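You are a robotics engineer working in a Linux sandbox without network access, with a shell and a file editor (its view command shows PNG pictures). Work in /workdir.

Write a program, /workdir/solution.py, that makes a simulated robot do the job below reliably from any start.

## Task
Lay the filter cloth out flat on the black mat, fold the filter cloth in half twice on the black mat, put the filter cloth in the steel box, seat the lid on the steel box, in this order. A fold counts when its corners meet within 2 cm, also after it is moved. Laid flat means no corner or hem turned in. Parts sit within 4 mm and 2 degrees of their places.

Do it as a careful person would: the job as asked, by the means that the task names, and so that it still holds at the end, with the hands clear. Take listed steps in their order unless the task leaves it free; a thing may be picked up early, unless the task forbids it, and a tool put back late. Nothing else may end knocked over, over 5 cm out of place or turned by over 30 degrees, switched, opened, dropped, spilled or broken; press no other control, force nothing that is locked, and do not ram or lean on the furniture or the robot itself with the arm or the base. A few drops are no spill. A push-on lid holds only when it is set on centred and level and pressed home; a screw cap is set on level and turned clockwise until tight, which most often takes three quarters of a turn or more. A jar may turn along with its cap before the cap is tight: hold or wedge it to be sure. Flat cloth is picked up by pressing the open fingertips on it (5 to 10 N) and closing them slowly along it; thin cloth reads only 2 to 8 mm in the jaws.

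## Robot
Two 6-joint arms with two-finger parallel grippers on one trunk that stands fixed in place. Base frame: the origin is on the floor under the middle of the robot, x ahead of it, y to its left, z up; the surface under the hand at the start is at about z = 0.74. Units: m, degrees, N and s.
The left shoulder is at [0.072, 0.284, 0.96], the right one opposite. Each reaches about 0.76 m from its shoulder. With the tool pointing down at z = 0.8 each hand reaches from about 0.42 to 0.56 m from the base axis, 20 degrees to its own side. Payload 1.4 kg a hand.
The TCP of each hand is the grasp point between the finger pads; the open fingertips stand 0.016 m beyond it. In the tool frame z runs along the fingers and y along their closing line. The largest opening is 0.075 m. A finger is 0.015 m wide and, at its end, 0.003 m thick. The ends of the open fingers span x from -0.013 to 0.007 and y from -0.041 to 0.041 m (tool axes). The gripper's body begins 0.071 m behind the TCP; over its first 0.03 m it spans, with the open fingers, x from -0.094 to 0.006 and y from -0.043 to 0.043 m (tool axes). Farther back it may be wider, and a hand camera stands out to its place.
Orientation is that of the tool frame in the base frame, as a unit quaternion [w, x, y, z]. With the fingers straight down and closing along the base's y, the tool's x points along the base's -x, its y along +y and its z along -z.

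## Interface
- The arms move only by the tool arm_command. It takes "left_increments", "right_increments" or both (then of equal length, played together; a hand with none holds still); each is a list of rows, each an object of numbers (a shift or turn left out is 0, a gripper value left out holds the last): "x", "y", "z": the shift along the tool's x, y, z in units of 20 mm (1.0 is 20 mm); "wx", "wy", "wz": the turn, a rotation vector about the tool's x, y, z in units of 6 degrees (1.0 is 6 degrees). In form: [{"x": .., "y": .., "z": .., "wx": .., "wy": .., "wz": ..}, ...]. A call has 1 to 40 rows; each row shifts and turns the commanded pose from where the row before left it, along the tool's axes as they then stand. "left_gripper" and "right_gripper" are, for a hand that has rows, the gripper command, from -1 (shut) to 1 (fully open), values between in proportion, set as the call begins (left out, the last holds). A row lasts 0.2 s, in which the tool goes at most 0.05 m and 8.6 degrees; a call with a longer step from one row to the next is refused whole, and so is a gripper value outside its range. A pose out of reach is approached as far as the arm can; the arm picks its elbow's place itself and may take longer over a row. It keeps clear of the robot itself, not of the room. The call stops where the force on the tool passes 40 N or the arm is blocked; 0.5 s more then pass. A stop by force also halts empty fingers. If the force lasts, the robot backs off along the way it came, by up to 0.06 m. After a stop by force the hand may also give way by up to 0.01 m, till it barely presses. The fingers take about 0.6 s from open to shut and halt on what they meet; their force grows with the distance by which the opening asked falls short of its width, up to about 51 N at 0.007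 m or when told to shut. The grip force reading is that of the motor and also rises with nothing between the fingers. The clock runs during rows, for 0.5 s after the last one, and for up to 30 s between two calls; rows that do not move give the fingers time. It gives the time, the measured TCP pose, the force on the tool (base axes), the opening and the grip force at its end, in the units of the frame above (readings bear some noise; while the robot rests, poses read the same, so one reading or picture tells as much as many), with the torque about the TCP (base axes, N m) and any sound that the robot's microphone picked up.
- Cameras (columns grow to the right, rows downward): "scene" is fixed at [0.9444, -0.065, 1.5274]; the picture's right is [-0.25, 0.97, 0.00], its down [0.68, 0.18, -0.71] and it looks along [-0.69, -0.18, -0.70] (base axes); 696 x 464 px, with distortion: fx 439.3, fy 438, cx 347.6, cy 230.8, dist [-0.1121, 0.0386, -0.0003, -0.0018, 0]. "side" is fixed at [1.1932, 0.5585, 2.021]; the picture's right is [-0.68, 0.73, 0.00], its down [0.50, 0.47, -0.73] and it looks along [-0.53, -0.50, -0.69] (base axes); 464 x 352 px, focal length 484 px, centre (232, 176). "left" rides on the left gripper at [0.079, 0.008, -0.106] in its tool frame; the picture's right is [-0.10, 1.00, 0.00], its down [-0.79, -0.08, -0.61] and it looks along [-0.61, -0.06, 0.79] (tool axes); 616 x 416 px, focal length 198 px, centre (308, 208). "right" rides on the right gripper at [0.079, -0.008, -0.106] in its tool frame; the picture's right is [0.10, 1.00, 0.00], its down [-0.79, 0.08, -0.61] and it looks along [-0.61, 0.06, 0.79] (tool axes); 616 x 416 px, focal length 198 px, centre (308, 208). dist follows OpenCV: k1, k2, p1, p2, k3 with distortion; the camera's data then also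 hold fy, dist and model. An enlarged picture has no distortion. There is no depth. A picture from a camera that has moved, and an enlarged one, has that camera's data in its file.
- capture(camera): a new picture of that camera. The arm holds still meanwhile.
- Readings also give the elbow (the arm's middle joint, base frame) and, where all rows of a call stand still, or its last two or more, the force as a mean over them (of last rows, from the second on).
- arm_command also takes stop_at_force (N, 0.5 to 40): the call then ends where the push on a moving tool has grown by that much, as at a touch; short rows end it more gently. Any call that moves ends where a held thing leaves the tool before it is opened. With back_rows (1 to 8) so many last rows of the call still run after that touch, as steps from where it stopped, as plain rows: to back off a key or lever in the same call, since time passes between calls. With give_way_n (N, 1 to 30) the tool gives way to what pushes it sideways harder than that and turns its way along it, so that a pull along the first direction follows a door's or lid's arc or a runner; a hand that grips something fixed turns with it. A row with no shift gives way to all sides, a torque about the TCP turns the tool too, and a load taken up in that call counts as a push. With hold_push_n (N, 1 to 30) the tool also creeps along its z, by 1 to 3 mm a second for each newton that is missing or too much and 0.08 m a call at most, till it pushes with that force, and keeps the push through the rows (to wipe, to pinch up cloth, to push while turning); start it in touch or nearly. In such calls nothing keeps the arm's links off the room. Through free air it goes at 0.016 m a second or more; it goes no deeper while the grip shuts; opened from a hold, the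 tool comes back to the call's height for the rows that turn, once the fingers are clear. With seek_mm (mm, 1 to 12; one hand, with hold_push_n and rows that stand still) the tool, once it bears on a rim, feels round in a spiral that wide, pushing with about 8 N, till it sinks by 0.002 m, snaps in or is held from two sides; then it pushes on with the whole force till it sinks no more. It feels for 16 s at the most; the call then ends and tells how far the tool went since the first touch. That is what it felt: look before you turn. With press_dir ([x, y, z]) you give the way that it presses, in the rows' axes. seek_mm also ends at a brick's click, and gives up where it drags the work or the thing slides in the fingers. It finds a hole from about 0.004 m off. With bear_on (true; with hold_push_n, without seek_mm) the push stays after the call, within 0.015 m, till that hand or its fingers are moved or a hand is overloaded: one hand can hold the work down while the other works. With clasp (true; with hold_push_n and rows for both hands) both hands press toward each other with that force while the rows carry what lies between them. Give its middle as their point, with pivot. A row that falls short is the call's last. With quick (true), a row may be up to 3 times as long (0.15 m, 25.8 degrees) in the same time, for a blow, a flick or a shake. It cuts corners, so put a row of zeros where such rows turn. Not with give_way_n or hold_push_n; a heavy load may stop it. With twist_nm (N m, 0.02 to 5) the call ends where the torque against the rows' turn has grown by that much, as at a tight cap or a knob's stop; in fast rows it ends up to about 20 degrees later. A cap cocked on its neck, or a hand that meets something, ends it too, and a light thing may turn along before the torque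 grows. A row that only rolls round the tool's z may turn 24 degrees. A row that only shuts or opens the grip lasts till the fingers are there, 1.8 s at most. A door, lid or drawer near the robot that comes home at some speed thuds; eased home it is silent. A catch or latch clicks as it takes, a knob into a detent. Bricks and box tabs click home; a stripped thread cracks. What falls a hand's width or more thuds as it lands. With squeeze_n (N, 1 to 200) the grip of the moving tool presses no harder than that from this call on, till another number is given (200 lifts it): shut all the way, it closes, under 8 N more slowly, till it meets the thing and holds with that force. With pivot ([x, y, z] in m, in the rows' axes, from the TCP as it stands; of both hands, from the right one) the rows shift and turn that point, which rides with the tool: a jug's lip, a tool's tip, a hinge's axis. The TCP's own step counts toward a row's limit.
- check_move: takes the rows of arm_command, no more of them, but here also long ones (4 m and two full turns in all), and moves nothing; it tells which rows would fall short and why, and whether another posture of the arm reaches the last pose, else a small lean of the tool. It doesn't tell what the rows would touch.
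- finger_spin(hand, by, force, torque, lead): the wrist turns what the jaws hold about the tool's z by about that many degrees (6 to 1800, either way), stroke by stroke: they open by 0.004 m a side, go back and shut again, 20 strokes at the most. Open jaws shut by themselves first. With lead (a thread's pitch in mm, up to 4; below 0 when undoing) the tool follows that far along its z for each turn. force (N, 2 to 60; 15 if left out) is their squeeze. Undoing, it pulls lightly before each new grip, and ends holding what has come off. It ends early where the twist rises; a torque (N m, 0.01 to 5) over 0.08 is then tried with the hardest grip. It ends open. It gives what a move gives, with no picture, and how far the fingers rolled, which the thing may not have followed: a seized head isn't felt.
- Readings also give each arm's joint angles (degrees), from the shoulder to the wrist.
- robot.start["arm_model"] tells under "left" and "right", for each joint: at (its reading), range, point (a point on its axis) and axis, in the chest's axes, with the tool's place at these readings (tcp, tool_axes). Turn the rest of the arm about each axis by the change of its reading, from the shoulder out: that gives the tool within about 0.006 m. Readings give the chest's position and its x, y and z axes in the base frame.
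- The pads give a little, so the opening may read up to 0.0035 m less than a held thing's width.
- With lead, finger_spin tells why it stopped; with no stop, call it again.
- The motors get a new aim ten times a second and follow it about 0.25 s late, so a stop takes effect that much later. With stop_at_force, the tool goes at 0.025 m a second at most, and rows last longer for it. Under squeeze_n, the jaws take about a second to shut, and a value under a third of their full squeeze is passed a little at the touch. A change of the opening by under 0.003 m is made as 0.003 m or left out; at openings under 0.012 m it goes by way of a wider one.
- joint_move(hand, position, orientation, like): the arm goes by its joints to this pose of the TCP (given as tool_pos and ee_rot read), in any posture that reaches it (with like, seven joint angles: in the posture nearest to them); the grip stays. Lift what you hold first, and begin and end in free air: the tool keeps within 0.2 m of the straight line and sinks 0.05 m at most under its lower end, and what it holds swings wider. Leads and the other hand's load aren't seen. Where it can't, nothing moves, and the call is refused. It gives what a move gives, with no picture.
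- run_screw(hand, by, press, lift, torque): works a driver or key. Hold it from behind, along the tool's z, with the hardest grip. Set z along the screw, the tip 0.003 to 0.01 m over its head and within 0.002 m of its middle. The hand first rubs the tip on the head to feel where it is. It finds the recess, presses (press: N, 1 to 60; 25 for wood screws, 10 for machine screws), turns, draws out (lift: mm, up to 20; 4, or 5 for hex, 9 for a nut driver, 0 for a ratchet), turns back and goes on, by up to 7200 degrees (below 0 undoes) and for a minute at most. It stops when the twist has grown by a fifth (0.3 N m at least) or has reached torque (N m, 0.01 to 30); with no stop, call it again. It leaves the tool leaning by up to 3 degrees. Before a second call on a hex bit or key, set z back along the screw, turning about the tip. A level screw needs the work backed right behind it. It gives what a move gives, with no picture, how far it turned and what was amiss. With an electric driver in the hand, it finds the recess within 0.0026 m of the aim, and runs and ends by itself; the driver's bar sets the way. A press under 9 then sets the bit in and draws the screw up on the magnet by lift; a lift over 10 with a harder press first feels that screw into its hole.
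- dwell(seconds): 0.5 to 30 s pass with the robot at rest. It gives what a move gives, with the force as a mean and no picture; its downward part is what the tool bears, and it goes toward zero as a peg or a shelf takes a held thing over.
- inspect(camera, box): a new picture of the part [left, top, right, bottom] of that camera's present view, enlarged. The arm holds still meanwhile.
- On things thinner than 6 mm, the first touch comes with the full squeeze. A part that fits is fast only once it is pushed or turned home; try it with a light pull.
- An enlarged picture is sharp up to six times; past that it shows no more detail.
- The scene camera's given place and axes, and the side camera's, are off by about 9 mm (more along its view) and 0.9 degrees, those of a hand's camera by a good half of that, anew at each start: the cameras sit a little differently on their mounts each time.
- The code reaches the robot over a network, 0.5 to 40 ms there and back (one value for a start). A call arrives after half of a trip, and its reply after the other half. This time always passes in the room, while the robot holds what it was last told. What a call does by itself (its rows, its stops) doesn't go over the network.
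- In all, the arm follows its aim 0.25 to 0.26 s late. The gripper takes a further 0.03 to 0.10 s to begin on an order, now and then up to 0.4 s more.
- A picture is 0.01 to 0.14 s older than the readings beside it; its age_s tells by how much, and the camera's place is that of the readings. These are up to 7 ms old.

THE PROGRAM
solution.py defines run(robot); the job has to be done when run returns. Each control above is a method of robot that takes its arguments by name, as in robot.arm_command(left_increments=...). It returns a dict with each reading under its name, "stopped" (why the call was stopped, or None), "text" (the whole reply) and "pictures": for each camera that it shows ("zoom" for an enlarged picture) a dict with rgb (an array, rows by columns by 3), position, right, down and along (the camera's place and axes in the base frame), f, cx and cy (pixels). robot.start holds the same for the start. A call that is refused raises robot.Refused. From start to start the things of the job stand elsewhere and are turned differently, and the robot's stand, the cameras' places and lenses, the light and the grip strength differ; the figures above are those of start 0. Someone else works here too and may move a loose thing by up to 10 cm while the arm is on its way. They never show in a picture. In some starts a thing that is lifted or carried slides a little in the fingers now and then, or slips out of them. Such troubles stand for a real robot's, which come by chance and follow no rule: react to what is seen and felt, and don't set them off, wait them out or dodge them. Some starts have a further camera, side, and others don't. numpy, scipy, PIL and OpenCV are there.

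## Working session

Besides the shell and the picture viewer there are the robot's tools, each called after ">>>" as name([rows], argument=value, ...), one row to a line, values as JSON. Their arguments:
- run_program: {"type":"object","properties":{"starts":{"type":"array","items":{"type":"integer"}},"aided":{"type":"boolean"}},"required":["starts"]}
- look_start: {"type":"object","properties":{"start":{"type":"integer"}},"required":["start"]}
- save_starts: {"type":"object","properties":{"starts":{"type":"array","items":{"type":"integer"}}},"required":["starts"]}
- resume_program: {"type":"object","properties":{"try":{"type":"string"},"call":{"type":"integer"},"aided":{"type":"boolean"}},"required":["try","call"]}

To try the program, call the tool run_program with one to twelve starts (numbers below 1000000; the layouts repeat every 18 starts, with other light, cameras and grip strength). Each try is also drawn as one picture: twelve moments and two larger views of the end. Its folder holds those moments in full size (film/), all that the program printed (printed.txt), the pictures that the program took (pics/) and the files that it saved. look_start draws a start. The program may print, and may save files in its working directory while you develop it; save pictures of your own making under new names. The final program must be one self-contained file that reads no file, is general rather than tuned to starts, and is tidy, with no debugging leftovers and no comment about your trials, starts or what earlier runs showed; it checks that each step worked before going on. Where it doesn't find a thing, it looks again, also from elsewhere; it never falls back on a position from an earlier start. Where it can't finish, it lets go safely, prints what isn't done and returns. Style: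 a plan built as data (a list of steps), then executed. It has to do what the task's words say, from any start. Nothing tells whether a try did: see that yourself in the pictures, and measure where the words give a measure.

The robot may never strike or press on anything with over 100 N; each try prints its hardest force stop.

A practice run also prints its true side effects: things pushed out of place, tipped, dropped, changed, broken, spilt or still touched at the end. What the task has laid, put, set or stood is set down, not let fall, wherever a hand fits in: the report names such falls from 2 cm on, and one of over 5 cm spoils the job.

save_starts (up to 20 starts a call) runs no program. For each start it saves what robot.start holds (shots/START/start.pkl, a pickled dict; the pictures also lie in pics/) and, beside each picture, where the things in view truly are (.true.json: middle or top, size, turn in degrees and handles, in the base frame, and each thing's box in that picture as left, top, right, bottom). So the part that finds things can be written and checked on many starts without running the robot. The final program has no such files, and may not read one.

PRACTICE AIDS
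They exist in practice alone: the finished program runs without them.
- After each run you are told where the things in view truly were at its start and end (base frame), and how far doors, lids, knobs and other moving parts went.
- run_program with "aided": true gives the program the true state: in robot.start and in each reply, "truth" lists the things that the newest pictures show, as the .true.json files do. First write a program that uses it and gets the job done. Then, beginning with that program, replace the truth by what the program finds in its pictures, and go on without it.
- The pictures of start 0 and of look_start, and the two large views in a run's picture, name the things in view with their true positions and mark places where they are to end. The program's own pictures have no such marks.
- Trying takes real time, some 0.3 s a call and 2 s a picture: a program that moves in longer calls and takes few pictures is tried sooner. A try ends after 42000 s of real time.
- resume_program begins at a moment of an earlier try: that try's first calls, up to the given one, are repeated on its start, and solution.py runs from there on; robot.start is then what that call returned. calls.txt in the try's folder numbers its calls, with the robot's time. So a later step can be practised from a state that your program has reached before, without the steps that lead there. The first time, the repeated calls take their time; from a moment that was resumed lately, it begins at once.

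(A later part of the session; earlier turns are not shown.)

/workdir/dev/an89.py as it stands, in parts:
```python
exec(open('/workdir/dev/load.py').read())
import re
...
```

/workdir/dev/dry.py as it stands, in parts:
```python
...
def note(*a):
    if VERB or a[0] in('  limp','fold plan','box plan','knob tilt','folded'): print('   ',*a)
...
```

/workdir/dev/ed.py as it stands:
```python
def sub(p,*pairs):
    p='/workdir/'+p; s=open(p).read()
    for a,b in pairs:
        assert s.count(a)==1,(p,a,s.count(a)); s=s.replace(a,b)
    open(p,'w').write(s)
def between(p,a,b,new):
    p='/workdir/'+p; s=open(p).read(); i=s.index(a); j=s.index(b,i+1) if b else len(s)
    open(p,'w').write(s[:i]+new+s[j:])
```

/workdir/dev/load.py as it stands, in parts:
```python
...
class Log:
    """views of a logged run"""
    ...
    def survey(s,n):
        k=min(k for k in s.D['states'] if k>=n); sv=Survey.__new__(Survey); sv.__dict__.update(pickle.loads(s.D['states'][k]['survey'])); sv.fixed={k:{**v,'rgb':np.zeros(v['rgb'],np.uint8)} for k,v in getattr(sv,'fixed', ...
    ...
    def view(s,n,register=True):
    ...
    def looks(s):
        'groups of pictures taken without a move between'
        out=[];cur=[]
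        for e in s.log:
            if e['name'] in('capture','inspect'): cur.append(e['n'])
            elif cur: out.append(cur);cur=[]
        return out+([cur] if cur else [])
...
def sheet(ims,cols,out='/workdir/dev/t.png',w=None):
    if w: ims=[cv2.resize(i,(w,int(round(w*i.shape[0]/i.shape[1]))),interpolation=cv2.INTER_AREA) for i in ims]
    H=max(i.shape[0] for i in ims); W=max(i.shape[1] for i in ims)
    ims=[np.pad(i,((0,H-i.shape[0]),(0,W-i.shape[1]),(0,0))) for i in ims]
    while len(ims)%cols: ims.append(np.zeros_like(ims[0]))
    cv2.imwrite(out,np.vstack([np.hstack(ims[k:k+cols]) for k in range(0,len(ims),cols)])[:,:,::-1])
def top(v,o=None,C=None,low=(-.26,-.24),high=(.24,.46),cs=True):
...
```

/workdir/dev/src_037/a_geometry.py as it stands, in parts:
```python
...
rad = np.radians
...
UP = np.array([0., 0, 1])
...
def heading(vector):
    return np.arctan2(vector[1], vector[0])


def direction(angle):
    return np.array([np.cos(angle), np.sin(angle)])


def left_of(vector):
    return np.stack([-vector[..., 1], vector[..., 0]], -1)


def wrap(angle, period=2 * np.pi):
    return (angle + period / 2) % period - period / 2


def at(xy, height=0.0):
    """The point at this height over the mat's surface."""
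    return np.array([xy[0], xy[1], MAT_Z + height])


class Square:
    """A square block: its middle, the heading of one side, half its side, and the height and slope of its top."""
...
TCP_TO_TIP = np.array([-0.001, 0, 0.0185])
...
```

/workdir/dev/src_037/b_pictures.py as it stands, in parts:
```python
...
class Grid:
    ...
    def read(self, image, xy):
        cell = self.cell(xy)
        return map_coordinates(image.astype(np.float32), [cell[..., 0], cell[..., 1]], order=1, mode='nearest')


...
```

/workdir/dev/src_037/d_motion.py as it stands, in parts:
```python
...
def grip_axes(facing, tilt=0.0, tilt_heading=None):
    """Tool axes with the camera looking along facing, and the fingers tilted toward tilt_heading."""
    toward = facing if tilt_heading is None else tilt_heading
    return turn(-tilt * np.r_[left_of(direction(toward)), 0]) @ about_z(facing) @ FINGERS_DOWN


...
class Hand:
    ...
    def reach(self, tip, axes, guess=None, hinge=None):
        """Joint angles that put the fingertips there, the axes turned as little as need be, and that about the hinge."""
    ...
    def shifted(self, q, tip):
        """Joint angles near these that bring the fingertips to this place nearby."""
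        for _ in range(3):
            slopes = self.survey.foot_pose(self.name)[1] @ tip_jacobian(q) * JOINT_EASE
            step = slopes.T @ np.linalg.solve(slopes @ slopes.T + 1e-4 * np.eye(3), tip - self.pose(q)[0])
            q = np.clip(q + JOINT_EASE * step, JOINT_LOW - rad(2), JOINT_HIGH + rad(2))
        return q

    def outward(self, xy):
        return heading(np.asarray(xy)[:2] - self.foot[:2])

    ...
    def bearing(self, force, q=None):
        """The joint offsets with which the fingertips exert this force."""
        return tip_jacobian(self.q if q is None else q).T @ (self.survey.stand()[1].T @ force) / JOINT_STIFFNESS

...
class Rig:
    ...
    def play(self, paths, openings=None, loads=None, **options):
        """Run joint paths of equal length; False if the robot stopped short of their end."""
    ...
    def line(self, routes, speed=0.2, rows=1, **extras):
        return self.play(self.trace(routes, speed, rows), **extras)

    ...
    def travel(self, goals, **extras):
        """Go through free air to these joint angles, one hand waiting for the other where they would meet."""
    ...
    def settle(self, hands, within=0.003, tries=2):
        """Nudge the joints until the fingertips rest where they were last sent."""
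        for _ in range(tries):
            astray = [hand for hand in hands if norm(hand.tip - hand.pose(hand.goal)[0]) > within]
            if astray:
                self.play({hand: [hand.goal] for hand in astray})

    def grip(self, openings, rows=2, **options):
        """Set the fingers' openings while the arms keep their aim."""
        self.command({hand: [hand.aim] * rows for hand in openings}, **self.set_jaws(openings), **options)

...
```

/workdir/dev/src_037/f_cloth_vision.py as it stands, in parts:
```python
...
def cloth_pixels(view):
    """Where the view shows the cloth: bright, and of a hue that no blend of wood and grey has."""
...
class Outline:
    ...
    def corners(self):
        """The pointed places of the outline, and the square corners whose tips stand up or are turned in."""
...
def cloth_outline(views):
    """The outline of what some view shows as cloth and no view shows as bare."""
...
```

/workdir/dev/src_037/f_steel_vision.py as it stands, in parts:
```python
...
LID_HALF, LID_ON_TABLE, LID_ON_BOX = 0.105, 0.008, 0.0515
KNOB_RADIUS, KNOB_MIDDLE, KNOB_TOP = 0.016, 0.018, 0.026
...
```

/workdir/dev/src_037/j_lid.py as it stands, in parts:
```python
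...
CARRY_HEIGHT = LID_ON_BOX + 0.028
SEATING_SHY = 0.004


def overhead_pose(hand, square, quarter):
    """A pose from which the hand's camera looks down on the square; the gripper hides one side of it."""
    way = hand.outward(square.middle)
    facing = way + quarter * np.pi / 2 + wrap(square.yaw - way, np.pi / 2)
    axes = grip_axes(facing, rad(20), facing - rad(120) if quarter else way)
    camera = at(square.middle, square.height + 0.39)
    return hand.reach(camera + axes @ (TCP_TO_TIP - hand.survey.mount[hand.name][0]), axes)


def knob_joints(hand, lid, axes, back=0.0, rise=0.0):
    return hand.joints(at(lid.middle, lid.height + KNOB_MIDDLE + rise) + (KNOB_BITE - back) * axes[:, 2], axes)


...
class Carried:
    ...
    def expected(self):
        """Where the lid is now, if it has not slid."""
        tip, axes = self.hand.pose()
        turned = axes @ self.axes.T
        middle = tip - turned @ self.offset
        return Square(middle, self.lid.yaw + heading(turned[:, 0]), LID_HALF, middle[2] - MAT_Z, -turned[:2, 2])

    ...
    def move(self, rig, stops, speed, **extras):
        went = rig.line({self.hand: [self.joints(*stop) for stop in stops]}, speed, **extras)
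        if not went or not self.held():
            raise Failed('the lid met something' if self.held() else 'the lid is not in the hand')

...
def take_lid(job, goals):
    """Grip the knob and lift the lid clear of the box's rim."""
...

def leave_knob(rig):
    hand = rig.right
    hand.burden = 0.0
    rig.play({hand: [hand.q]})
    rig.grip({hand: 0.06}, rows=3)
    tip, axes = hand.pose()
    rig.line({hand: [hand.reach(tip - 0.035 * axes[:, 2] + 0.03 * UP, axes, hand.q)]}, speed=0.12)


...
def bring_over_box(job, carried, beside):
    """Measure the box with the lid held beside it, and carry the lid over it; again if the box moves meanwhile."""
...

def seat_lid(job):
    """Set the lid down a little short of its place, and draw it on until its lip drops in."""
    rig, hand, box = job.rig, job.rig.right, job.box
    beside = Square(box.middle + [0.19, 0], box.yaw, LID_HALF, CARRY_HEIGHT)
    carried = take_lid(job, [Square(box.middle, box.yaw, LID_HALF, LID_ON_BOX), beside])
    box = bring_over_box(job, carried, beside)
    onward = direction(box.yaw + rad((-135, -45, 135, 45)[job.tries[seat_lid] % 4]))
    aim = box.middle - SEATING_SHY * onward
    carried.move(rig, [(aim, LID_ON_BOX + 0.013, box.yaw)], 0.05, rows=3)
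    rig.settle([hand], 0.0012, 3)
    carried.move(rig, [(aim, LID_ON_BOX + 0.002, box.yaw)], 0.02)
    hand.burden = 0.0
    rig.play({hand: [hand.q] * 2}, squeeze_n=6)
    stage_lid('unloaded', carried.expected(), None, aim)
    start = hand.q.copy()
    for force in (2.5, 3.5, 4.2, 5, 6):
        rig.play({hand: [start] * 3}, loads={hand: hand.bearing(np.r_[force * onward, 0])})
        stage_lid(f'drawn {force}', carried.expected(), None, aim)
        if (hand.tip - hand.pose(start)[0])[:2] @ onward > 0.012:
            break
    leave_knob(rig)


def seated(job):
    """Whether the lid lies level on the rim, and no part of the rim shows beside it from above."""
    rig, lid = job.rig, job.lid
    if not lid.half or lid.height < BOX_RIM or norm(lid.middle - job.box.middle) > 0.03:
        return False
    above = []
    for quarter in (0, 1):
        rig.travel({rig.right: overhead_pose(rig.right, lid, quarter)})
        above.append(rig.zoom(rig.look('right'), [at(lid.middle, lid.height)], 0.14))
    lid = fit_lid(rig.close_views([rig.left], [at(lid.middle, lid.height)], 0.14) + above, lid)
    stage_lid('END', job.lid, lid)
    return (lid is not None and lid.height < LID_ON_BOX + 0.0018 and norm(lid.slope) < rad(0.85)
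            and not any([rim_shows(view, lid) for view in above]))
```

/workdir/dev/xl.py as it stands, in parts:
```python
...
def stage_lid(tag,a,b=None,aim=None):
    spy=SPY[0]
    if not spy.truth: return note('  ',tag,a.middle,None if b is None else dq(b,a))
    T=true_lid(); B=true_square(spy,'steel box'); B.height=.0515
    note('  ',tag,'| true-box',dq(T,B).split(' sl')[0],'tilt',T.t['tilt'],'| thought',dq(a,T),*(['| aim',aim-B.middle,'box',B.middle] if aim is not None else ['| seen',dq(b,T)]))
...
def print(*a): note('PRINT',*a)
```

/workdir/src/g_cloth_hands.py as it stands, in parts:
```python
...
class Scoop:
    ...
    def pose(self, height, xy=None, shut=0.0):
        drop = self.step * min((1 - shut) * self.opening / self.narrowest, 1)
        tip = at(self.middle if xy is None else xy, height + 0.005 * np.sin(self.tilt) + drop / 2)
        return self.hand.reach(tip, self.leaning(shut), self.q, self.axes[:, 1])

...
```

```bash
cd /workdir && python3 - <<'E'
import sys; sys.path.insert(0,'dev')
from ed import *
between('src/j_lid.py','def overhead_pose','def knob_joints','''def overhead_pose(hand, square, ahead):
    """A pose from which the hand's camera looks down on the square, so far ahead of its middle."""
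    way = hand.outward(square.middle)
    facing = way + np.pi / 2 + wrap(square.yaw - way, np.pi / 2)
    axes = grip_axes(facing, rad(20), facing - rad(120))
    camera = at(square.middle + ahead * direction(facing), square.height + 0.39)
    return hand.reach(camera + axes @ (TCP_TO_TIP - hand.survey.mount[hand.name][0]), axes)


''')
between('src/j_lid.py','def seat_lid','def seated','''def nudge(rig, hand, way, length):
    """Move the fingertips so far this level way, pushing harder where they fall short."""
    push, end = np.r_[way, 0], hand.tip + length * np.r_[way, 0]
    goal = hand.shifted(hand.q, end)
    for force in (1, 2, 3, 4.5):
        rig.line({hand: [goal]}, speed=0.025, loads={hand: hand.bearing(force * push)})
        note('   nudged', force, np.array([(end - hand.tip) @ push, (end - hand.tip) @ np.r_[left_of(way), 0], end[2] - hand.tip[2]]))
        if (end - hand.tip) @ push < 0.002:
            break


def seat_lid(job):
    """Set the lid down a little short of its place, and nudge it sideways and then ahead, so that its lip drops in."""
    rig, hand, box = job.rig, job.rig.right, job.box
    beside = Square(box.middle + [0.19, 0], box.yaw, LID_HALF, CARRY_HEIGHT)
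    carried = take_lid(job, [Square(box.middle, box.yaw, LID_HALF, LID_ON_BOX), beside])
    box = bring_over_box(job, carried, beside)
    facing = heading(-hand.pose()[1][:, 0])
    ahead = direction(facing + wrap(box.yaw - facing, np.pi / 2))
    aside = left_of(ahead) * (-1) ** job.tries[seat_lid]
    aim = box.middle - SEATING_SHY * (ahead + aside)
    carried.move(rig, [(aim, LID_ON_BOX + 0.013, box.yaw)], 0.05, rows=3)
    rig.settle([hand], 0.0012, 3)
    carried.move(rig, [(aim, LID_ON_BOX + 0.003, box.yaw)], 0.02)
    hand.burden = 0.0
    rig.play({hand: [hand.q]})
    stage_lid('unloaded', carried.expected(), None, aim)
    (tip, axes), knob, play = hand.pose(), carried.expected().middle, 0.005
    rig.grip({hand: 2 * (KNOB_RADIUS + play)}, rows=3)
    stage_lid('let go', carried.expected(), None, aim)
    nudge(rig, hand, aside, play + NUDGE)
    stage_lid('nudged aside', carried.expected(), None, aim)
    knob = at(knob + max((hand.tip - tip)[:2] @ aside - play, 0) * aside, LID_ON_BOX + KNOB_MIDDLE + 0.002)
    behind = knob - (KNOB_RADIUS + FINGER_FRONT + 0.012) * np.r_[ahead, 0]
    rig.line({hand: [hand.reach(behind, axes, hand.q)]}, speed=0.06, openings={hand: 0.06})
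    rig.grip({hand: 0.013}, rows=2)
    stage_lid('behind', carried.expected(), None, aim)
    nudge(rig, hand, ahead, (behind - hand.tip)[:2] @ ahead + 0.012 + NUDGE)
    stage_lid('nudged ahead', carried.expected(), None, aim)
    draw_back(rig, hand)


''')
sub('src/j_lid.py',
 ("SEATING_SHY = 0.004\n","SEATING_SHY = 0.0035\nNUDGE = 0.008\nFINGER_FRONT = 0.006\n"),
 ('''def leave_knob(rig):
    hand = rig.right
    hand.burden = 0.0
    rig.play({hand: [hand.q]})
    rig.grip({hand: 0.06}, rows=3)
    tip, axes = hand.pose()
    rig.line({hand: [hand.reach(tip - 0.035 * axes[:, 2] + 0.03 * UP, axes, hand.q)]}, speed=0.12)
''','''def draw_back(rig, hand):
    tip, axes = hand.pose()
    rig.line({hand: [hand.reach(tip - 0.035 * axes[:, 2] + 0.015 * axes[:, 0] + 0.03 * UP, axes, hand.q)]}, speed=0.12)


def leave_knob(rig):
    hand = rig.right
    hand.burden = 0.0
    rig.play({hand: [hand.q]})
    rig.grip({hand: 0.06}, rows=3)
    draw_back(rig, hand)
'''),
 ('''    for quarter in (0, 1):
        rig.travel({rig.right: overhead_pose(rig.right, lid, quarter)})
''','''    for ahead in (-0.01, 0.06):
        rig.travel({rig.right: overhead_pose(rig.right, lid, ahead)})
'''))
E
grep -n "####\|quad\|area\|PRINT\|STOP\|stop" runs/037_start91/notes.txt | cut -c1-250 | head -70
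```

```text
1:[12 14s] #### find the box and the lid 1
4:[26 23s] == area 0.0265 open 0.280 top 0.804 [[-46, 344, 0], [-75, 186, 1], [-76, 129, 1], [-198, 278, -1]] D [57, 154, 161, 166, 193, 217]
5:[26 23s] #### spread the cloth out 1
10:[47 58s] == area 0.0352 open 0.400 top 0.766 [[220, -61, 1], [42, 1, 1], [-101, 228, 22], [76, -8, 1]] D [35, 153, 188, 269, 296, 432]
11:[47 58s] #### spread the cloth out 2
28:[79 92s] == area 0.0825 open 0.810 top 0.762 [[66, -196, 2], [-105, -72, 1], [-139, 208, 20], [155, 106, 1]] D [211, 283, 312, 315, 315, 453]
29:[79 92s] quad sides [328, 310, 230, 345] bulge [21, 16, 16, 16] blunt [3, 0, 0, 0] angle [44, 105, 81, 147]
30:[79 92s] #### spread the cloth out 3
41:[108 133s] == area 0.1034 open 0.990 top 0.752 [[-120, -126, 1], [168, -73, 1], [180, 220, -1], [-130, 182, 9]] D [293, 293, 308, 312, 392, 458]
42:[108 133s] quad sides [322, 302, 323, 319] bulge [7, 4, 8, 4] blunt [12, 0, 16, 0] angle [92, 100, 97, 95]
43:[108 133s] #### spread the cloth out 4
52:[136 167s] == area 0.1020 open 0.980 top 0.756 [[161, -168, 1], [-122, -96, 3], [-129, 189, 3], [190, 151, 1]] D [285, 292, 320, 321, 398, 460]
53:[136 167s] quad sides [315, 322, 302, 325] bulge [6, 2, 3, 18] blunt [2, 4, 3, 18] angle [88, 93, 90, 106]
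54:[136 167s] #### spread the cloth out 5
63:[164 203s] == area 0.1018 open 0.970 top 0.755 [[-134, -116, 11], [156, -102, 1], [197, 190, 1], [-117, 186, 9]] D [291, 295, 302, 314, 397, 451]
64:[164 203s] quad sides [325, 293, 320, 318] bulge [4, 2, 20, 4] blunt [12, 0, 5, 11] angle [88, 97, 113, 88]
65:[164 203s] #### spread the cloth out 6
76:[193 241s] == area 0.1037 open 0.990 top 0.754 [[191, -164, 1], [-95, -115, 2], [-119, 171, 2], [207, 156, 1]] D [287, 290, 320, 326, 406, 456]
77:[193 241s] quad sides [325, 321, 327, 275] bulge [3, 1, 37, 2] blunt [2, 5, 4, 0] angle [94, 90, 91, 132]
78:[193 241s] #### spread the cloth out 7
87:[221 277s] == area 0.1027 open 0.980 top 0.763 [[-125, -127, 6], [177, -94, 1], [193, 201, 1], [-120, 177, 10]] D [295, 304, 304, 314, 402, 457]
88:[221 277s] quad sides [324, 311, 307, 321] bulge [5, 13, 6, 4] blunt [13, 0, 10, 8] angle [92, 95, 112, 80]
89:[221 277s] quad sides [324, 311, 307, 321] bulge [5, 13, 6, 4] blunt [13, 0, 10, 8] angle [92, 95, 112, 80]
95:[237 277s] quad sides [324, 311, 307, 321] bulge [5, 13, 6, 4] blunt [13, 0, 10, 8] angle [92, 95, 112, 80]
96:[237 277s] #### lay its corners flat 1
103:[258 307s] == area 0.1031 open 0.980 top 0.763 [[-125, -127, 6], [177, -94, 1], [189, 202, 1], [-135, 190, 7]] D [296, 304, 317, 324, 422, 455]
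104:[258 307s] quad sides [325, 308, 311, 324] bulge [4, 11, 7, 5] blunt [7, 0, 12, 9] angle [90, 99, 111, 79]
110:[274 307s] quad sides [325, 308, 311, 324] bulge [4, 11, 7, 5] blunt [7, 0, 12, 9] angle [90, 99, 111, 79]
111:[274 307s] #### lay its corners flat 2
121:[306 353s] == area 0.1022 open 0.980 top 0.753 [[176, -167, 1], [-108, -98, 3], [-121, 182, 3], [202, 151, 1]] D [280, 292, 319, 324, 398, 458]
122:[306 353s] quad sides [322, 322, 324, 300] bulge [3, 2, 15, 5] blunt [2, 3, 2, 17] angle [85, 90, 90, 105]
123:[306 353s] quad sides [322, 322, 324, 300] bulge [3, 2, 15, 5] blunt [2, 3, 2, 17] angle [85, 90, 90, 105]
124:[306 353s] quad sides [322, 322, 324, 300] bulge [3, 2, 15, 5] blunt [2, 3, 2, 17] angle [85, 90, 90, 105]
125:[306 353s] #### spread the cloth out 8
134:[334 390s] == area 0.1027 open 0.980 top 0.757 [[-124, -121, 15], [165, -87, 1], [192, 197, 1], [-120, 176, 12]] D [285, 291, 297, 313, 388, 449]
135:[334 390s] quad sides [321, 297, 325, 316] bulge [4, 2, 17, 2] blunt [11, 0, 9, 10] angle [94, 97, 108, 89]
136:[334 390s] #### spread the cloth out 9
147:[363 429s] == area 0.1034 open 0.980 top 0.757 [[189, -162, 1], [-97, -108, 8], [-124, 171, 4], [199, 157, 1]] D [280, 291, 319, 323, 397, 457]
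148:[363 429s] quad sides [326, 323, 329, 284] bulge [3, 2, 32, 4] blunt [7, 3, 4, 9] angle [85, 92, 88, 122]
149:[363 429s] #### spread the cloth out 10
159:[394 470s] == area 0.1044 open 0.990 top 0.757 [[-120, -123, 14], [186, -112, 1], [198, 195, 6], [-114, 182, 10]] D [305, 306, 307, 312, 420, 450]
160:[394 470s] quad sides [325, 302, 322, 321] bulge [5, 5, 12, 2] blunt [12, 0, 7, 10] angle [89, 101, 105, 90]
161:[394 470s] quad sides [325, 302, 322, 321] bulge [5, 5, 12, 2] blunt [12, 0, 7, 10] angle [89, 101, 105, 90]
167:[410 470s] quad sides [325, 302, 322, 321] bulge [5, 5, 12, 2] blunt [12, 0, 7, 10] angle [89, 101, 105, 90]
```

```bash
cd /workdir && grep -n "####\|quad\|area\|PRINT\|STOP\|stop" runs/037_start101/notes.txt | uniq -f2 | cut -c1-220 | head -80
```

```text
1:[12 14s] #### find the box and the lid 1
4:[26 24s] == area 0.0219 open 0.230 top 0.805 [[-21, 315, -1], [-38, 175, 1], [-40, 132, 1], [-108, 304, -1]] D [43, 88, 141, 147, 184, 185]
6:[26 24s] #### make room for the cloth 1
9:[39 40s] !! stopped in row 3 (right hand): the force on the tool passed its limit at 40 N (the readings are from after the stop); the commande
10:[39 40s] PRINT make room for the cloth: the lid met something
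11:[40 43s] !! stopped in row 10 (right hand): the force on the tool passed its limit at 40 N (the readings are from after the stop); the command
14:[54 54s] == area 0.0219 open 0.230 top 0.805 [[-21, 315, -1], [-38, 175, 1], [-40, 132, 1], [-108, 304, -1]] D [43, 88, 141, 147, 184, 185]
18:[54 54s] #### spread the cloth out 1
24:[78 95s] == area 0.0359 open 0.360 top 0.780 [[144, -40, 1], [91, -35, 9], [-143, 176, 1], [45, 110, 1]] D [54, 152, 180, 199, 315, 359]
27:[78 95s] #### spread the cloth out 2
37:[114 144s] == area 0.0424 open 0.440 top 0.774 [[-106, -108, 19], [50, 49, 1], [-109, 323, 8], [71, 73, 1]] D [32, 222, 254, 308, 317, 431]
40:[114 144s] #### spread the cloth out 3
51:[146 185s] == area 0.0636 open 0.650 top 0.775 [[-72, -129, 1], [53, -100, 1], [178, 64, 4], [-122, 139, 7]] D [128, 206, 273, 296, 309, 316]
54:[146 185s] #### spread the cloth out 4
63:[173 221s] == area 0.0780 open 0.890 top 0.767 [[138, -213, 2], [-114, -42, 3], [-132, 150, 11], [183, 102, 1]] D [193, 305, 318, 319, 330, 452]
66:[173 221s] #### spread the cloth out 5
71:[194 254s] == area 0.0476 open 0.530 top 0.774 [[63, 33, 5], [152, -126, 1], [12, 22, 11], [-86, 233, -1]] D [53, 182, 204, 233, 249, 431]
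74:[194 254s] #### spread the cloth out 6
85:[224 294s] == area 0.0609 open 0.630 top 0.764 [[119, 46, 12], [-18, -207, -1], [-12, -47, 1], [-146, 175, 1]] D [160, 161, 259, 288, 295, 403]
88:[224 294s] #### spread the cloth out 7
99:[259 344s] == area 0.0857 open 0.970 top 0.754 [[-161, -133, 1], [157, -182, 5], [186, 139, 1], [-119, 165, 9]] D [301, 306, 322, 322, 441, 443]
102:[259 344s] quad sides [318, 268, 222, 312] bulge [2, 59, 50, 10] blunt [10, 2, 0, 0] angle [84, 95, 176, 103]
103:[259 344s] #### spread the cloth out 8
115:[291 387s] == area 0.0885 open 1.000 top 0.754 [[-134, -141, 1], [184, -151, 5], [183, 171, 1], [-134, 175, 7]] D [316, 317, 318, 322, 445, 455]
118:[291 387s] quad sides [321, 160, 353, 319] bulge [2, 1, 60, 5] blunt [6, 3, 1, 0] angle [86, 94, 125, 99]
119:[291 387s] #### spread the cloth out 9
124:[312 421s] == area 0.0394 open 0.430 top 0.781 [[104, -138, 3], [82, 81, 1], [-85, 243, -1], [46, 3, 1]] D [86, 152, 220, 233, 273, 425]
127:[312 421s] #### spread the cloth out 10
138:[342 461s] == area 0.0443 open 0.450 top 0.778 [[-45, -169, 4], [84, 15, 7], [-137, 208, 6], [40, 18, 9]] D [44, 205, 225, 260, 293, 388]
```

```bash
cd /workdir && cat > dev/an90.py <<'E'
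# run:n ... the outline at the look that ends at call n
exec(open('/workdir/dev/load.py').read())
def note(*a): pass
ims=[]
for a in sys.argv[1:]:
    run,ns=a.split(':'); G=Log(run)
    for n in map(int,ns.split(',')):
        L=next(l for l in G.looks() if l[0]<=n<=l[-1]); caps=[k for k in L[:2]]; ins=[k for k in L if G.by[k]['name']=='inspect']
        nf=len(G.survey(n).fixed); ks=caps+ins[nf:2*nf]
        V=[G.view(k) for k in ks]; o=cloth_outline(V); C=G.corners(L)
        for v in (V[0],V[2]):
            im=top(v,o,C,low=(-.22,-.24),high=(.26,.26)); cv2.putText(im,f'{run[9:]} {n} {v.camera}',(4,16),0,.55,(0,255,255),2); ims.append(im)
sheet(ims,4,w=400)
E
python3 dev/an90.py 037_start91:108,136,193,363 037_start101:259,291; sed -n 1,162p src/f_cloth_vision.py
```

```text
# ---------------------------------------------------------------- seeing the cloth

TABLE_GRID = Grid((-0.30, -0.47), (0.37, 0.50), 0.001)


def disc(radius):
    return cv2.getStructuringElement(cv2.MORPH_ELLIPSE, (2 * radius + 1,) * 2)


def largest_patch(mask):
    """The outline of the mask's largest patch as (row, column) cells, and the patch with its holes filled."""
    outlines = cv2.findContours(np.uint8(mask), cv2.RETR_EXTERNAL, cv2.CHAIN_APPROX_NONE)[0]
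    filled = np.zeros(mask.shape, np.uint8)
    if not outlines:
        return np.zeros((0, 2)), filled > 0
    outline = max(outlines, key=cv2.contourArea)
    return outline[:, 0, ::-1], cv2.drawContours(filled, [outline], 0, 1, -1) > 0


def table_pixels(view):
    """Where the view shows the table top or what lies on it."""
    rows, columns = view.rgb.shape[:2]
    pixels = np.stack(np.meshgrid(np.arange(2, columns, 4), np.arange(2, rows, 4)), -1)
    xy = view.on_plane(pixels)[..., :2]
    on_table = (xy @ SIDE_NORMALS[:, :2].T < TABLE_SIDES + [-0.005, 0.03, 0.03, 0]).all(-1)
    return cv2.resize(np.uint8(on_table), (columns, rows), interpolation=cv2.INTER_NEAREST) > 0


def cloth_pixels(view):
    """Where the view shows the cloth: bright, and of a hue that no blend of wood and grey has."""
    logs = np.log(cv2.GaussianBlur(view.rgb.astype(np.float32), (0, 0), 2.0) + 4)
    tint = logs[..., :2] - logs[..., 1:] - view.white
    hue, light = tint[..., 1] - 1.47 * tint[..., 0], view.logs[..., 1]
    usable = table_pixels(view) & (view.rgb[..., 2] < 246)
    plain = usable & (hue < 0.055)
    if plain.sum() > 2000:
        hue = hue - np.median(hue[plain])
    hued = usable & (hue > 0.045) & (tint[..., 1] > 0.08) & ((view.rgb[..., 0] < 248) | (tint[..., 1] < 0.25))
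    sure = cv2.erode(np.uint8(hued), disc(4)) > 0
    if sure.sum() < 30:
        return np.zeros(light.shape, bool)
    level = np.percentile(light[sure], 60)
    dark = plain & (light < level - 0.5) & view.grey() & ~view.hidden
    floor = np.median(light[dark]) + 0.2 if dark.sum() > 2000 else level - 0.7
    core = cv2.morphologyEx(np.uint8(hued & (light > floor)), cv2.MORPH_OPEN, disc(2))
    rim = ((cv2.dilate(core, disc(3)) > 0) & (light > np.maximum(cv2.dilate(light, disc(3)) - 0.42, floor))
           & (view.tint()[..., 0] < 0.14) & (tint[..., 1] > 0.09))
    mask = np.uint8(rim | (cv2.erode(core, disc(3)) > 0))
    return cv2.medianBlur(cv2.morphologyEx(mask, cv2.MORPH_CLOSE, disc(2)), 3) > 0


class Outline:
    """The cloth's outline on the mat's plane, as points a millimetre apart, counter-clockwise."""

    def __init__(self, mask):
        cells, self.mask = largest_patch(mask)
        self.area = self.mask.sum() * TABLE_GRID.step ** 2
        self.points = np.zeros((0, 2))
        if self.area > 5e-4:
            xy = gaussian_filter1d(TABLE_GRID.place(cells), 1.0, axis=0, mode='wrap')
            xy = xy if cv2.contourArea(np.float32(xy), True) > 0 else xy[::-1]
            along = np.r_[0, np.cumsum(norm(np.diff(xy, axis=0), axis=1))]
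            self.points = np.stack([np.interp(np.arange(0, along[-1], 0.001), along, c) for c in xy.T], 1)
            self.middle = TABLE_GRID.place(np.argwhere(self.mask).mean(0))

    def peaks(self, arm, widest):
        """Where the outline, taken at this scale, turns left most sharply."""
        if len(self.points) < 4 * arm:
            return []
        ahead, behind = (unit(np.roll(self.points, -k, 0) - self.points) for k in (arm, -arm))
        angles = np.arctan2((left_of(ahead) * behind).sum(1), (ahead * behind).sum(1)) % (2 * np.pi)
        return np.flatnonzero((angles == minimum_filter1d(angles, arm, mode='wrap')) & (angles < widest))

    def square_corner(self, index):
        """The corner that the sides round this point of the outline would make, were its tip not turned."""
        rough = Corner(np.roll(self.points, -index, 0), 36, 80, 0.03)
        return Corner(np.roll(self.points, -self.nearest(self.crossing(rough.xy, rough.inward)), 0), 27, 70, 0.02)

    @cached_property
    def corners(self):
        """The pointed places of the outline, and the square corners whose tips stand up or are turned in."""
        pointed = [Corner(np.roll(self.points, -k, 0), 4, 32, 0.001) for k in self.peaks(22, rad(135))]
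        cropped = [self.square_corner(k) for k in self.peaks(55, rad(122))]
        corners = []
        for corner in sorted(pointed + [c for c in cropped if c.doubt < 7 and c.blunt > 0.003], key=lambda c: c.doubt):
            if all(norm(corner.xy - other.xy) > 0.03 for other in corners):
                corners.append(corner)
        return corners

    def nearest(self, xy):
        return int(norm(self.points - xy, axis=1).argmin())

    def crossing(self, xy, along):
        """The place nearest to xy where the outline crosses the line through it."""
        aside = np.abs((self.points - xy) @ left_of(along))
        return self.points[(norm(self.points - xy, axis=1) + 10 * aside).argmin()]

    def bulge(self, start, end, skip=0.0):
        """How far the outline strays from the straight line between two of its places, the shorter way round."""
        first, last = sorted((self.nearest(start), self.nearest(end)))
        arc = min(self.points[first:last + 1], np.vstack([self.points[last:], self.points[:first + 1]]), key=len)
        middle = np.minimum(norm(arc - start, axis=1), norm(arc - end, axis=1)) >= skip
        return np.abs((arc[middle] - start) @ left_of(unit(end - start))).max(initial=0)

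    def quad(self, ahead):
        """The outline's corners near-left, far-left, far-right and near-right, taking it for a rectangle."""
        if len(self.points) < 300:
            raise Failed('the cloth is not in view')
        ahead = direction(heading(ahead) + wrap(rad(cv2.minAreaRect(np.float32(self.points))[2]) - heading(ahead), np.pi / 2))
        return [self.square_corner((self.points @ (a * ahead + b * left_of(ahead))).argmax())
                for a, b in ((-1, 1), (1, 1), (1, -1), (-1, -1))]


class Corner:
    """A corner of an outline that starts there: where its sides meet, how much of its tip is missing, how sure it is."""

    def __init__(self, points, first, last, missing):
        sides, anchors, wobble = [], [], 0
        for stretch in (points[first:last], points[-first:-last:-1]):
            anchor, way = stretch.mean(0), np.linalg.svd(stretch - stretch.mean(0))[2][0]
            wobble = max(wobble, np.abs((stretch - anchor) @ left_of(way)).max())
            sides.append(way * np.sign(way @ (stretch[-1] - stretch[0])))
            anchors.append(anchor)
        steps = np.linalg.lstsq(np.transpose([sides[0], -sides[1]]), anchors[1] - anchors[0], rcond=None)[0]
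        crossing = anchors[0] + steps[0] * sides[0]
        self.inward = unit(sides[0] + sides[1])
        tip = min(np.vstack([points[:last], points[-last:]]), key=lambda xy: xy @ self.inward)
        self.blunt = max((tip - crossing) @ self.inward, 0)
        self.xy = tip if self.blunt == 0 else crossing if self.blunt < missing + 0.003 else points[0]
        self.handle = self.xy + max((points[0] - self.xy) @ self.inward - 0.012, 0) * self.inward
        self.angle = np.arccos(np.clip(sides[0] @ sides[1], -1, 1))
        self.doubt = (((self.angle - np.pi / 2) / rad(12)) ** 2 + (max(self.blunt - missing, 0) / 0.0015) ** 2
                      + (wobble / 0.0015) ** 2 + missing / 0.01)


def cloth_outline(views):
    """The outline of what some view shows as cloth and no view shows as bare."""
    cloth, bare = False, False
    for view in views:
        pixels, light = cloth_pixels(view), view.logs[..., 1]
        pale = ~pixels & ~view.wood() & (light > (np.median(light[pixels]) - 0.3 if pixels.any() else np.inf))
        unknown = view.hidden | (cv2.dilate(cv2.erode(np.uint8(pale), disc(2)), disc(4)) > 0)
        shown = np.uint8(TABLE_GRID.draw(view, pixels, MAT_Z + 0.001) > 0.5)
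        filled = largest_patch(cv2.morphologyEx(shown, cv2.MORPH_CLOSE, disc(9)))[1]
        cloth, bare = cloth | filled, bare | (TABLE_GRID.draw(view, ~unknown, MAT_Z + 0.001) > 0.9) & ~filled
    return Outline(cv2.morphologyEx(np.uint8(cloth & ~bare), cv2.MORPH_OPEN, disc(1)))


def printed_line(views, xy, along, stretch, height, reach):
    """The point abreast of xy on the line that is printed along this stretch from it; None if none shows."""
    across = np.arange(-reach - 0.006, reach + 0.006, 0.0005)
    spots = xy + np.linspace(*stretch, 17)[:, None, None] * along + across[:, None] * left_of(along)
    offsets = []
    for view in views:
        pixels = view.project(np.dstack([spots, np.full(spots.shape[:2], MAT_Z + height)]))
        if view.inside(pixels).all() and not view.sample(np.uint8(view.hidden), pixels).any():
            blue = gaussian_filter1d(view.sample(view.logs[..., 2] - view.logs[..., 0], pixels).mean(0), 2)
            dip = np.minimum(blue[:-24], blue[24:]) - blue[12:-12]
            offsets += [across[12 + dip.argmax()]] if dip.max() > 0.012 else []
    return xy + np.median(offsets) * left_of(along) if offsets else None
```

View /workdir/dev/t.png

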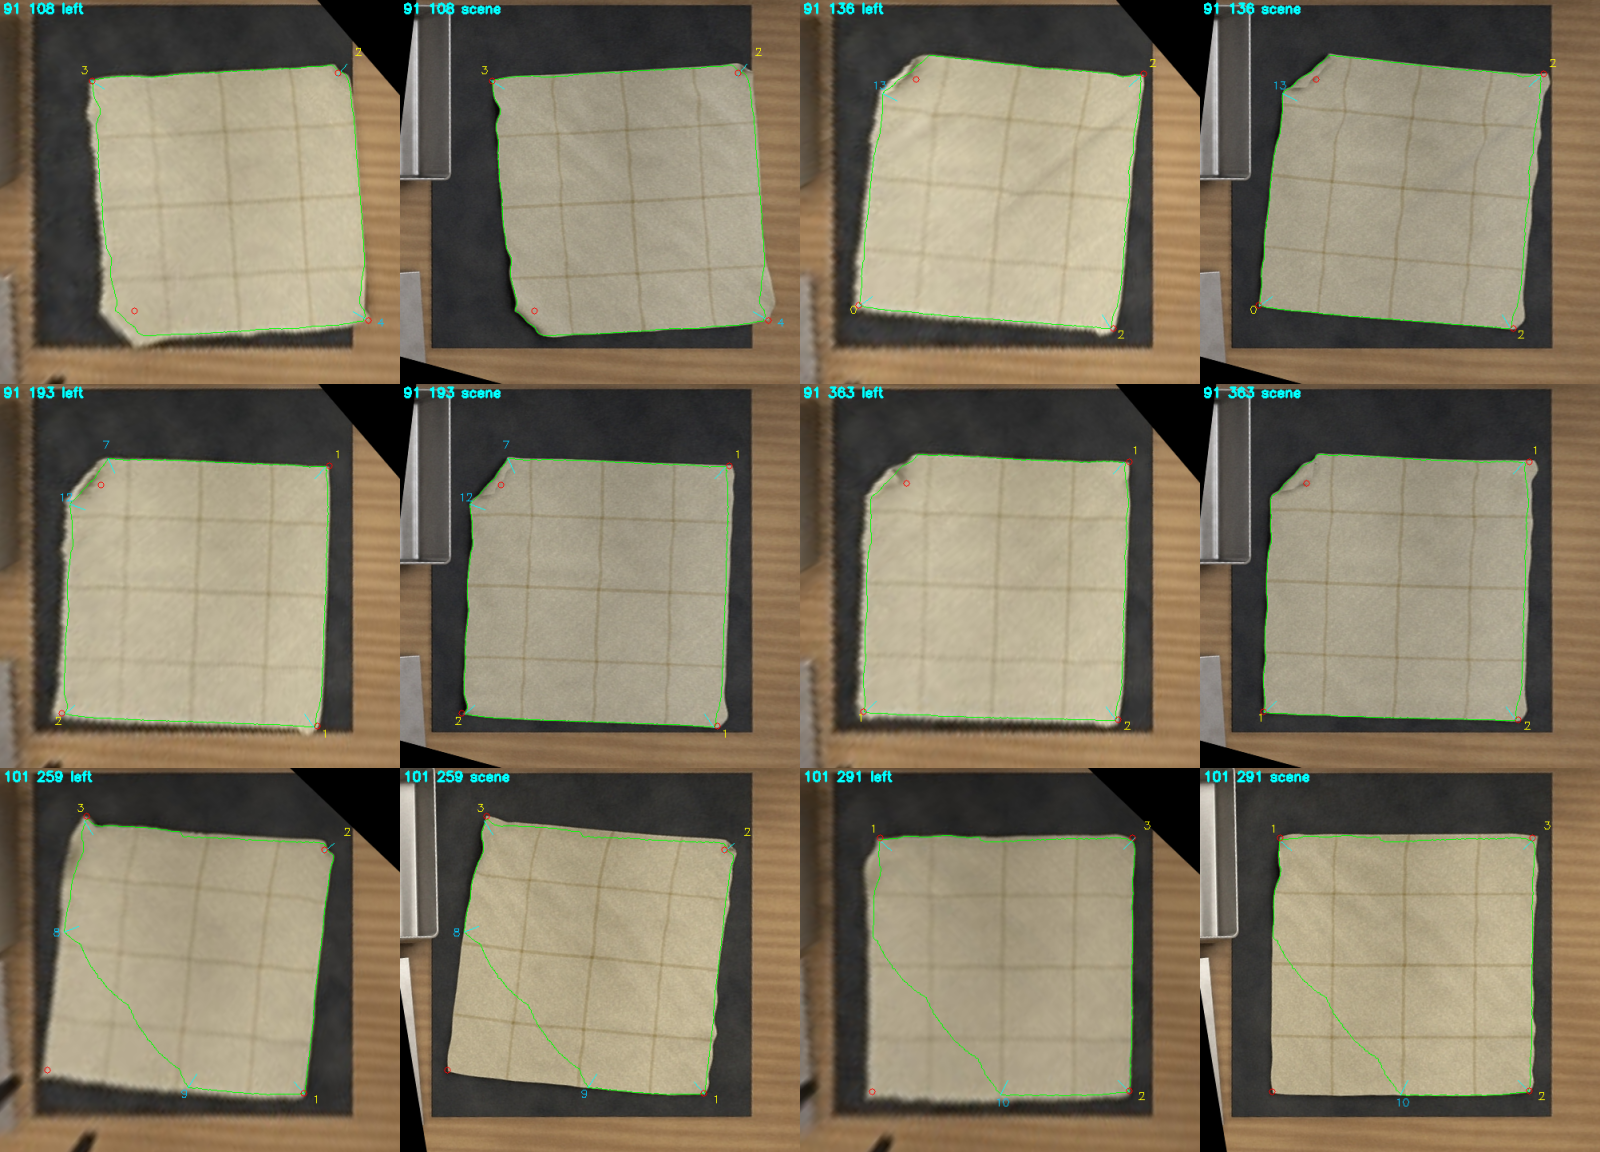

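```bash
cd /workdir && cat > dev/an91.py <<'E'
exec(open('/workdir/dev/load.py').read())
def note(*a): pass
ims=[]
for a in sys.argv[1:]:
    run,ns=a.split(':'); G=Log(run)
    for n in map(int,ns.split(',')):
        L=next(l for l in G.looks() if l[0]<=n<=l[-1]); caps=[k for k in L[:2]]; ins=[k for k in L if G.by[k]['name']=='inspect']
        nf=len(G.survey(n).fixed); ks=caps+ins[nf:2*nf]
        for k in ks:
            v=G.view(k); im=v.rgb.copy(); m=cloth_pixels(v)
            cv2.drawContours(im,cv2.findContours(np.uint8(m),cv2.RETR_LIST,1)[0],-1,(0,255,0),1); cv2.drawContours(im,cv2.findContours(np.uint8(v.hidden),cv2.RETR_LIST,1)[0],-1,(255,0,0),1); ims.append(im); print(k,v.camera,v.white)
sheet(ims,2,w=700)
E
python3 dev/an91.py 037_start101:291; sed -n 1,40p runs/037_start101/notes.txt | cut -c1-330 | head -18
```

```text
286 left [0.019 0.024]
287 right [-0.014  0.016]
290 scene [0.013 0.028]
291 side [-0.003 -0.011]
[12 14s] #### find the box and the lid 1
[19 17s] knob [952, 944, 927, 714, 674, 702, 686]
[19 17s] box score 3.536
[26 24s] == area 0.0219 open 0.230 top 0.805 [[-21, 315, -1], [-38, 175, 1], [-40, 132, 1], [-108, 304, -1]] D [43, 88, 141, 147, 184, 185]
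[26 24s]    THINGS lid [0.3 0.9] -0.2d z1.4 sl[0.1 0.1] 0.105 box [ 1.5 -2.7] 0.1d z0.8 sl[0. 0.]
[26 24s] #### make room for the cloth 1
[26 24s] knob tilt 8
[32 30s]    before grip | true-box [251.  83.] 12.0d z-43.0 tilt 1 | thought [0.3 0.9] -0.2d z1.4 sl[0.1 0.1] | seen [0.2 0.8] 0.1d z0.6 sl[ 0.1 -0. ]
[39 40s] !! stopped in row 3 (right hand): the force on the tool passed its limit at 40 N (the readings are from after the stop); the commande
[39 40s] PRINT make room for the cloth: the lid met something
[40 43s] !! stopped in row 10 (right hand): the force on the tool passed its limit at 40 N (the readings are from after the stop); the command
[43 46s] anchor right True
[45 49s] anchor right True
[54 54s] == area 0.0219 open 0.230 top 0.805 [[-21, 315, -1], [-38, 175, 1], [-40, 132, 1], [-108, 304, -1]] D [43, 88, 141, 147, 184, 185]
[54 54s] knob [938, 938, 872, 645, 638, 625, 600]
[54 54s] box score 3.359
[54 54s]    THINGS lid [1.  0.1] 0.2d z2.1 sl[ 0.2 -0.6] 0.105 box [ 5.5 -1.7] -0.9d z0.8 sl[0. 0.]
[54 54s] #### spread the cloth out 1
```

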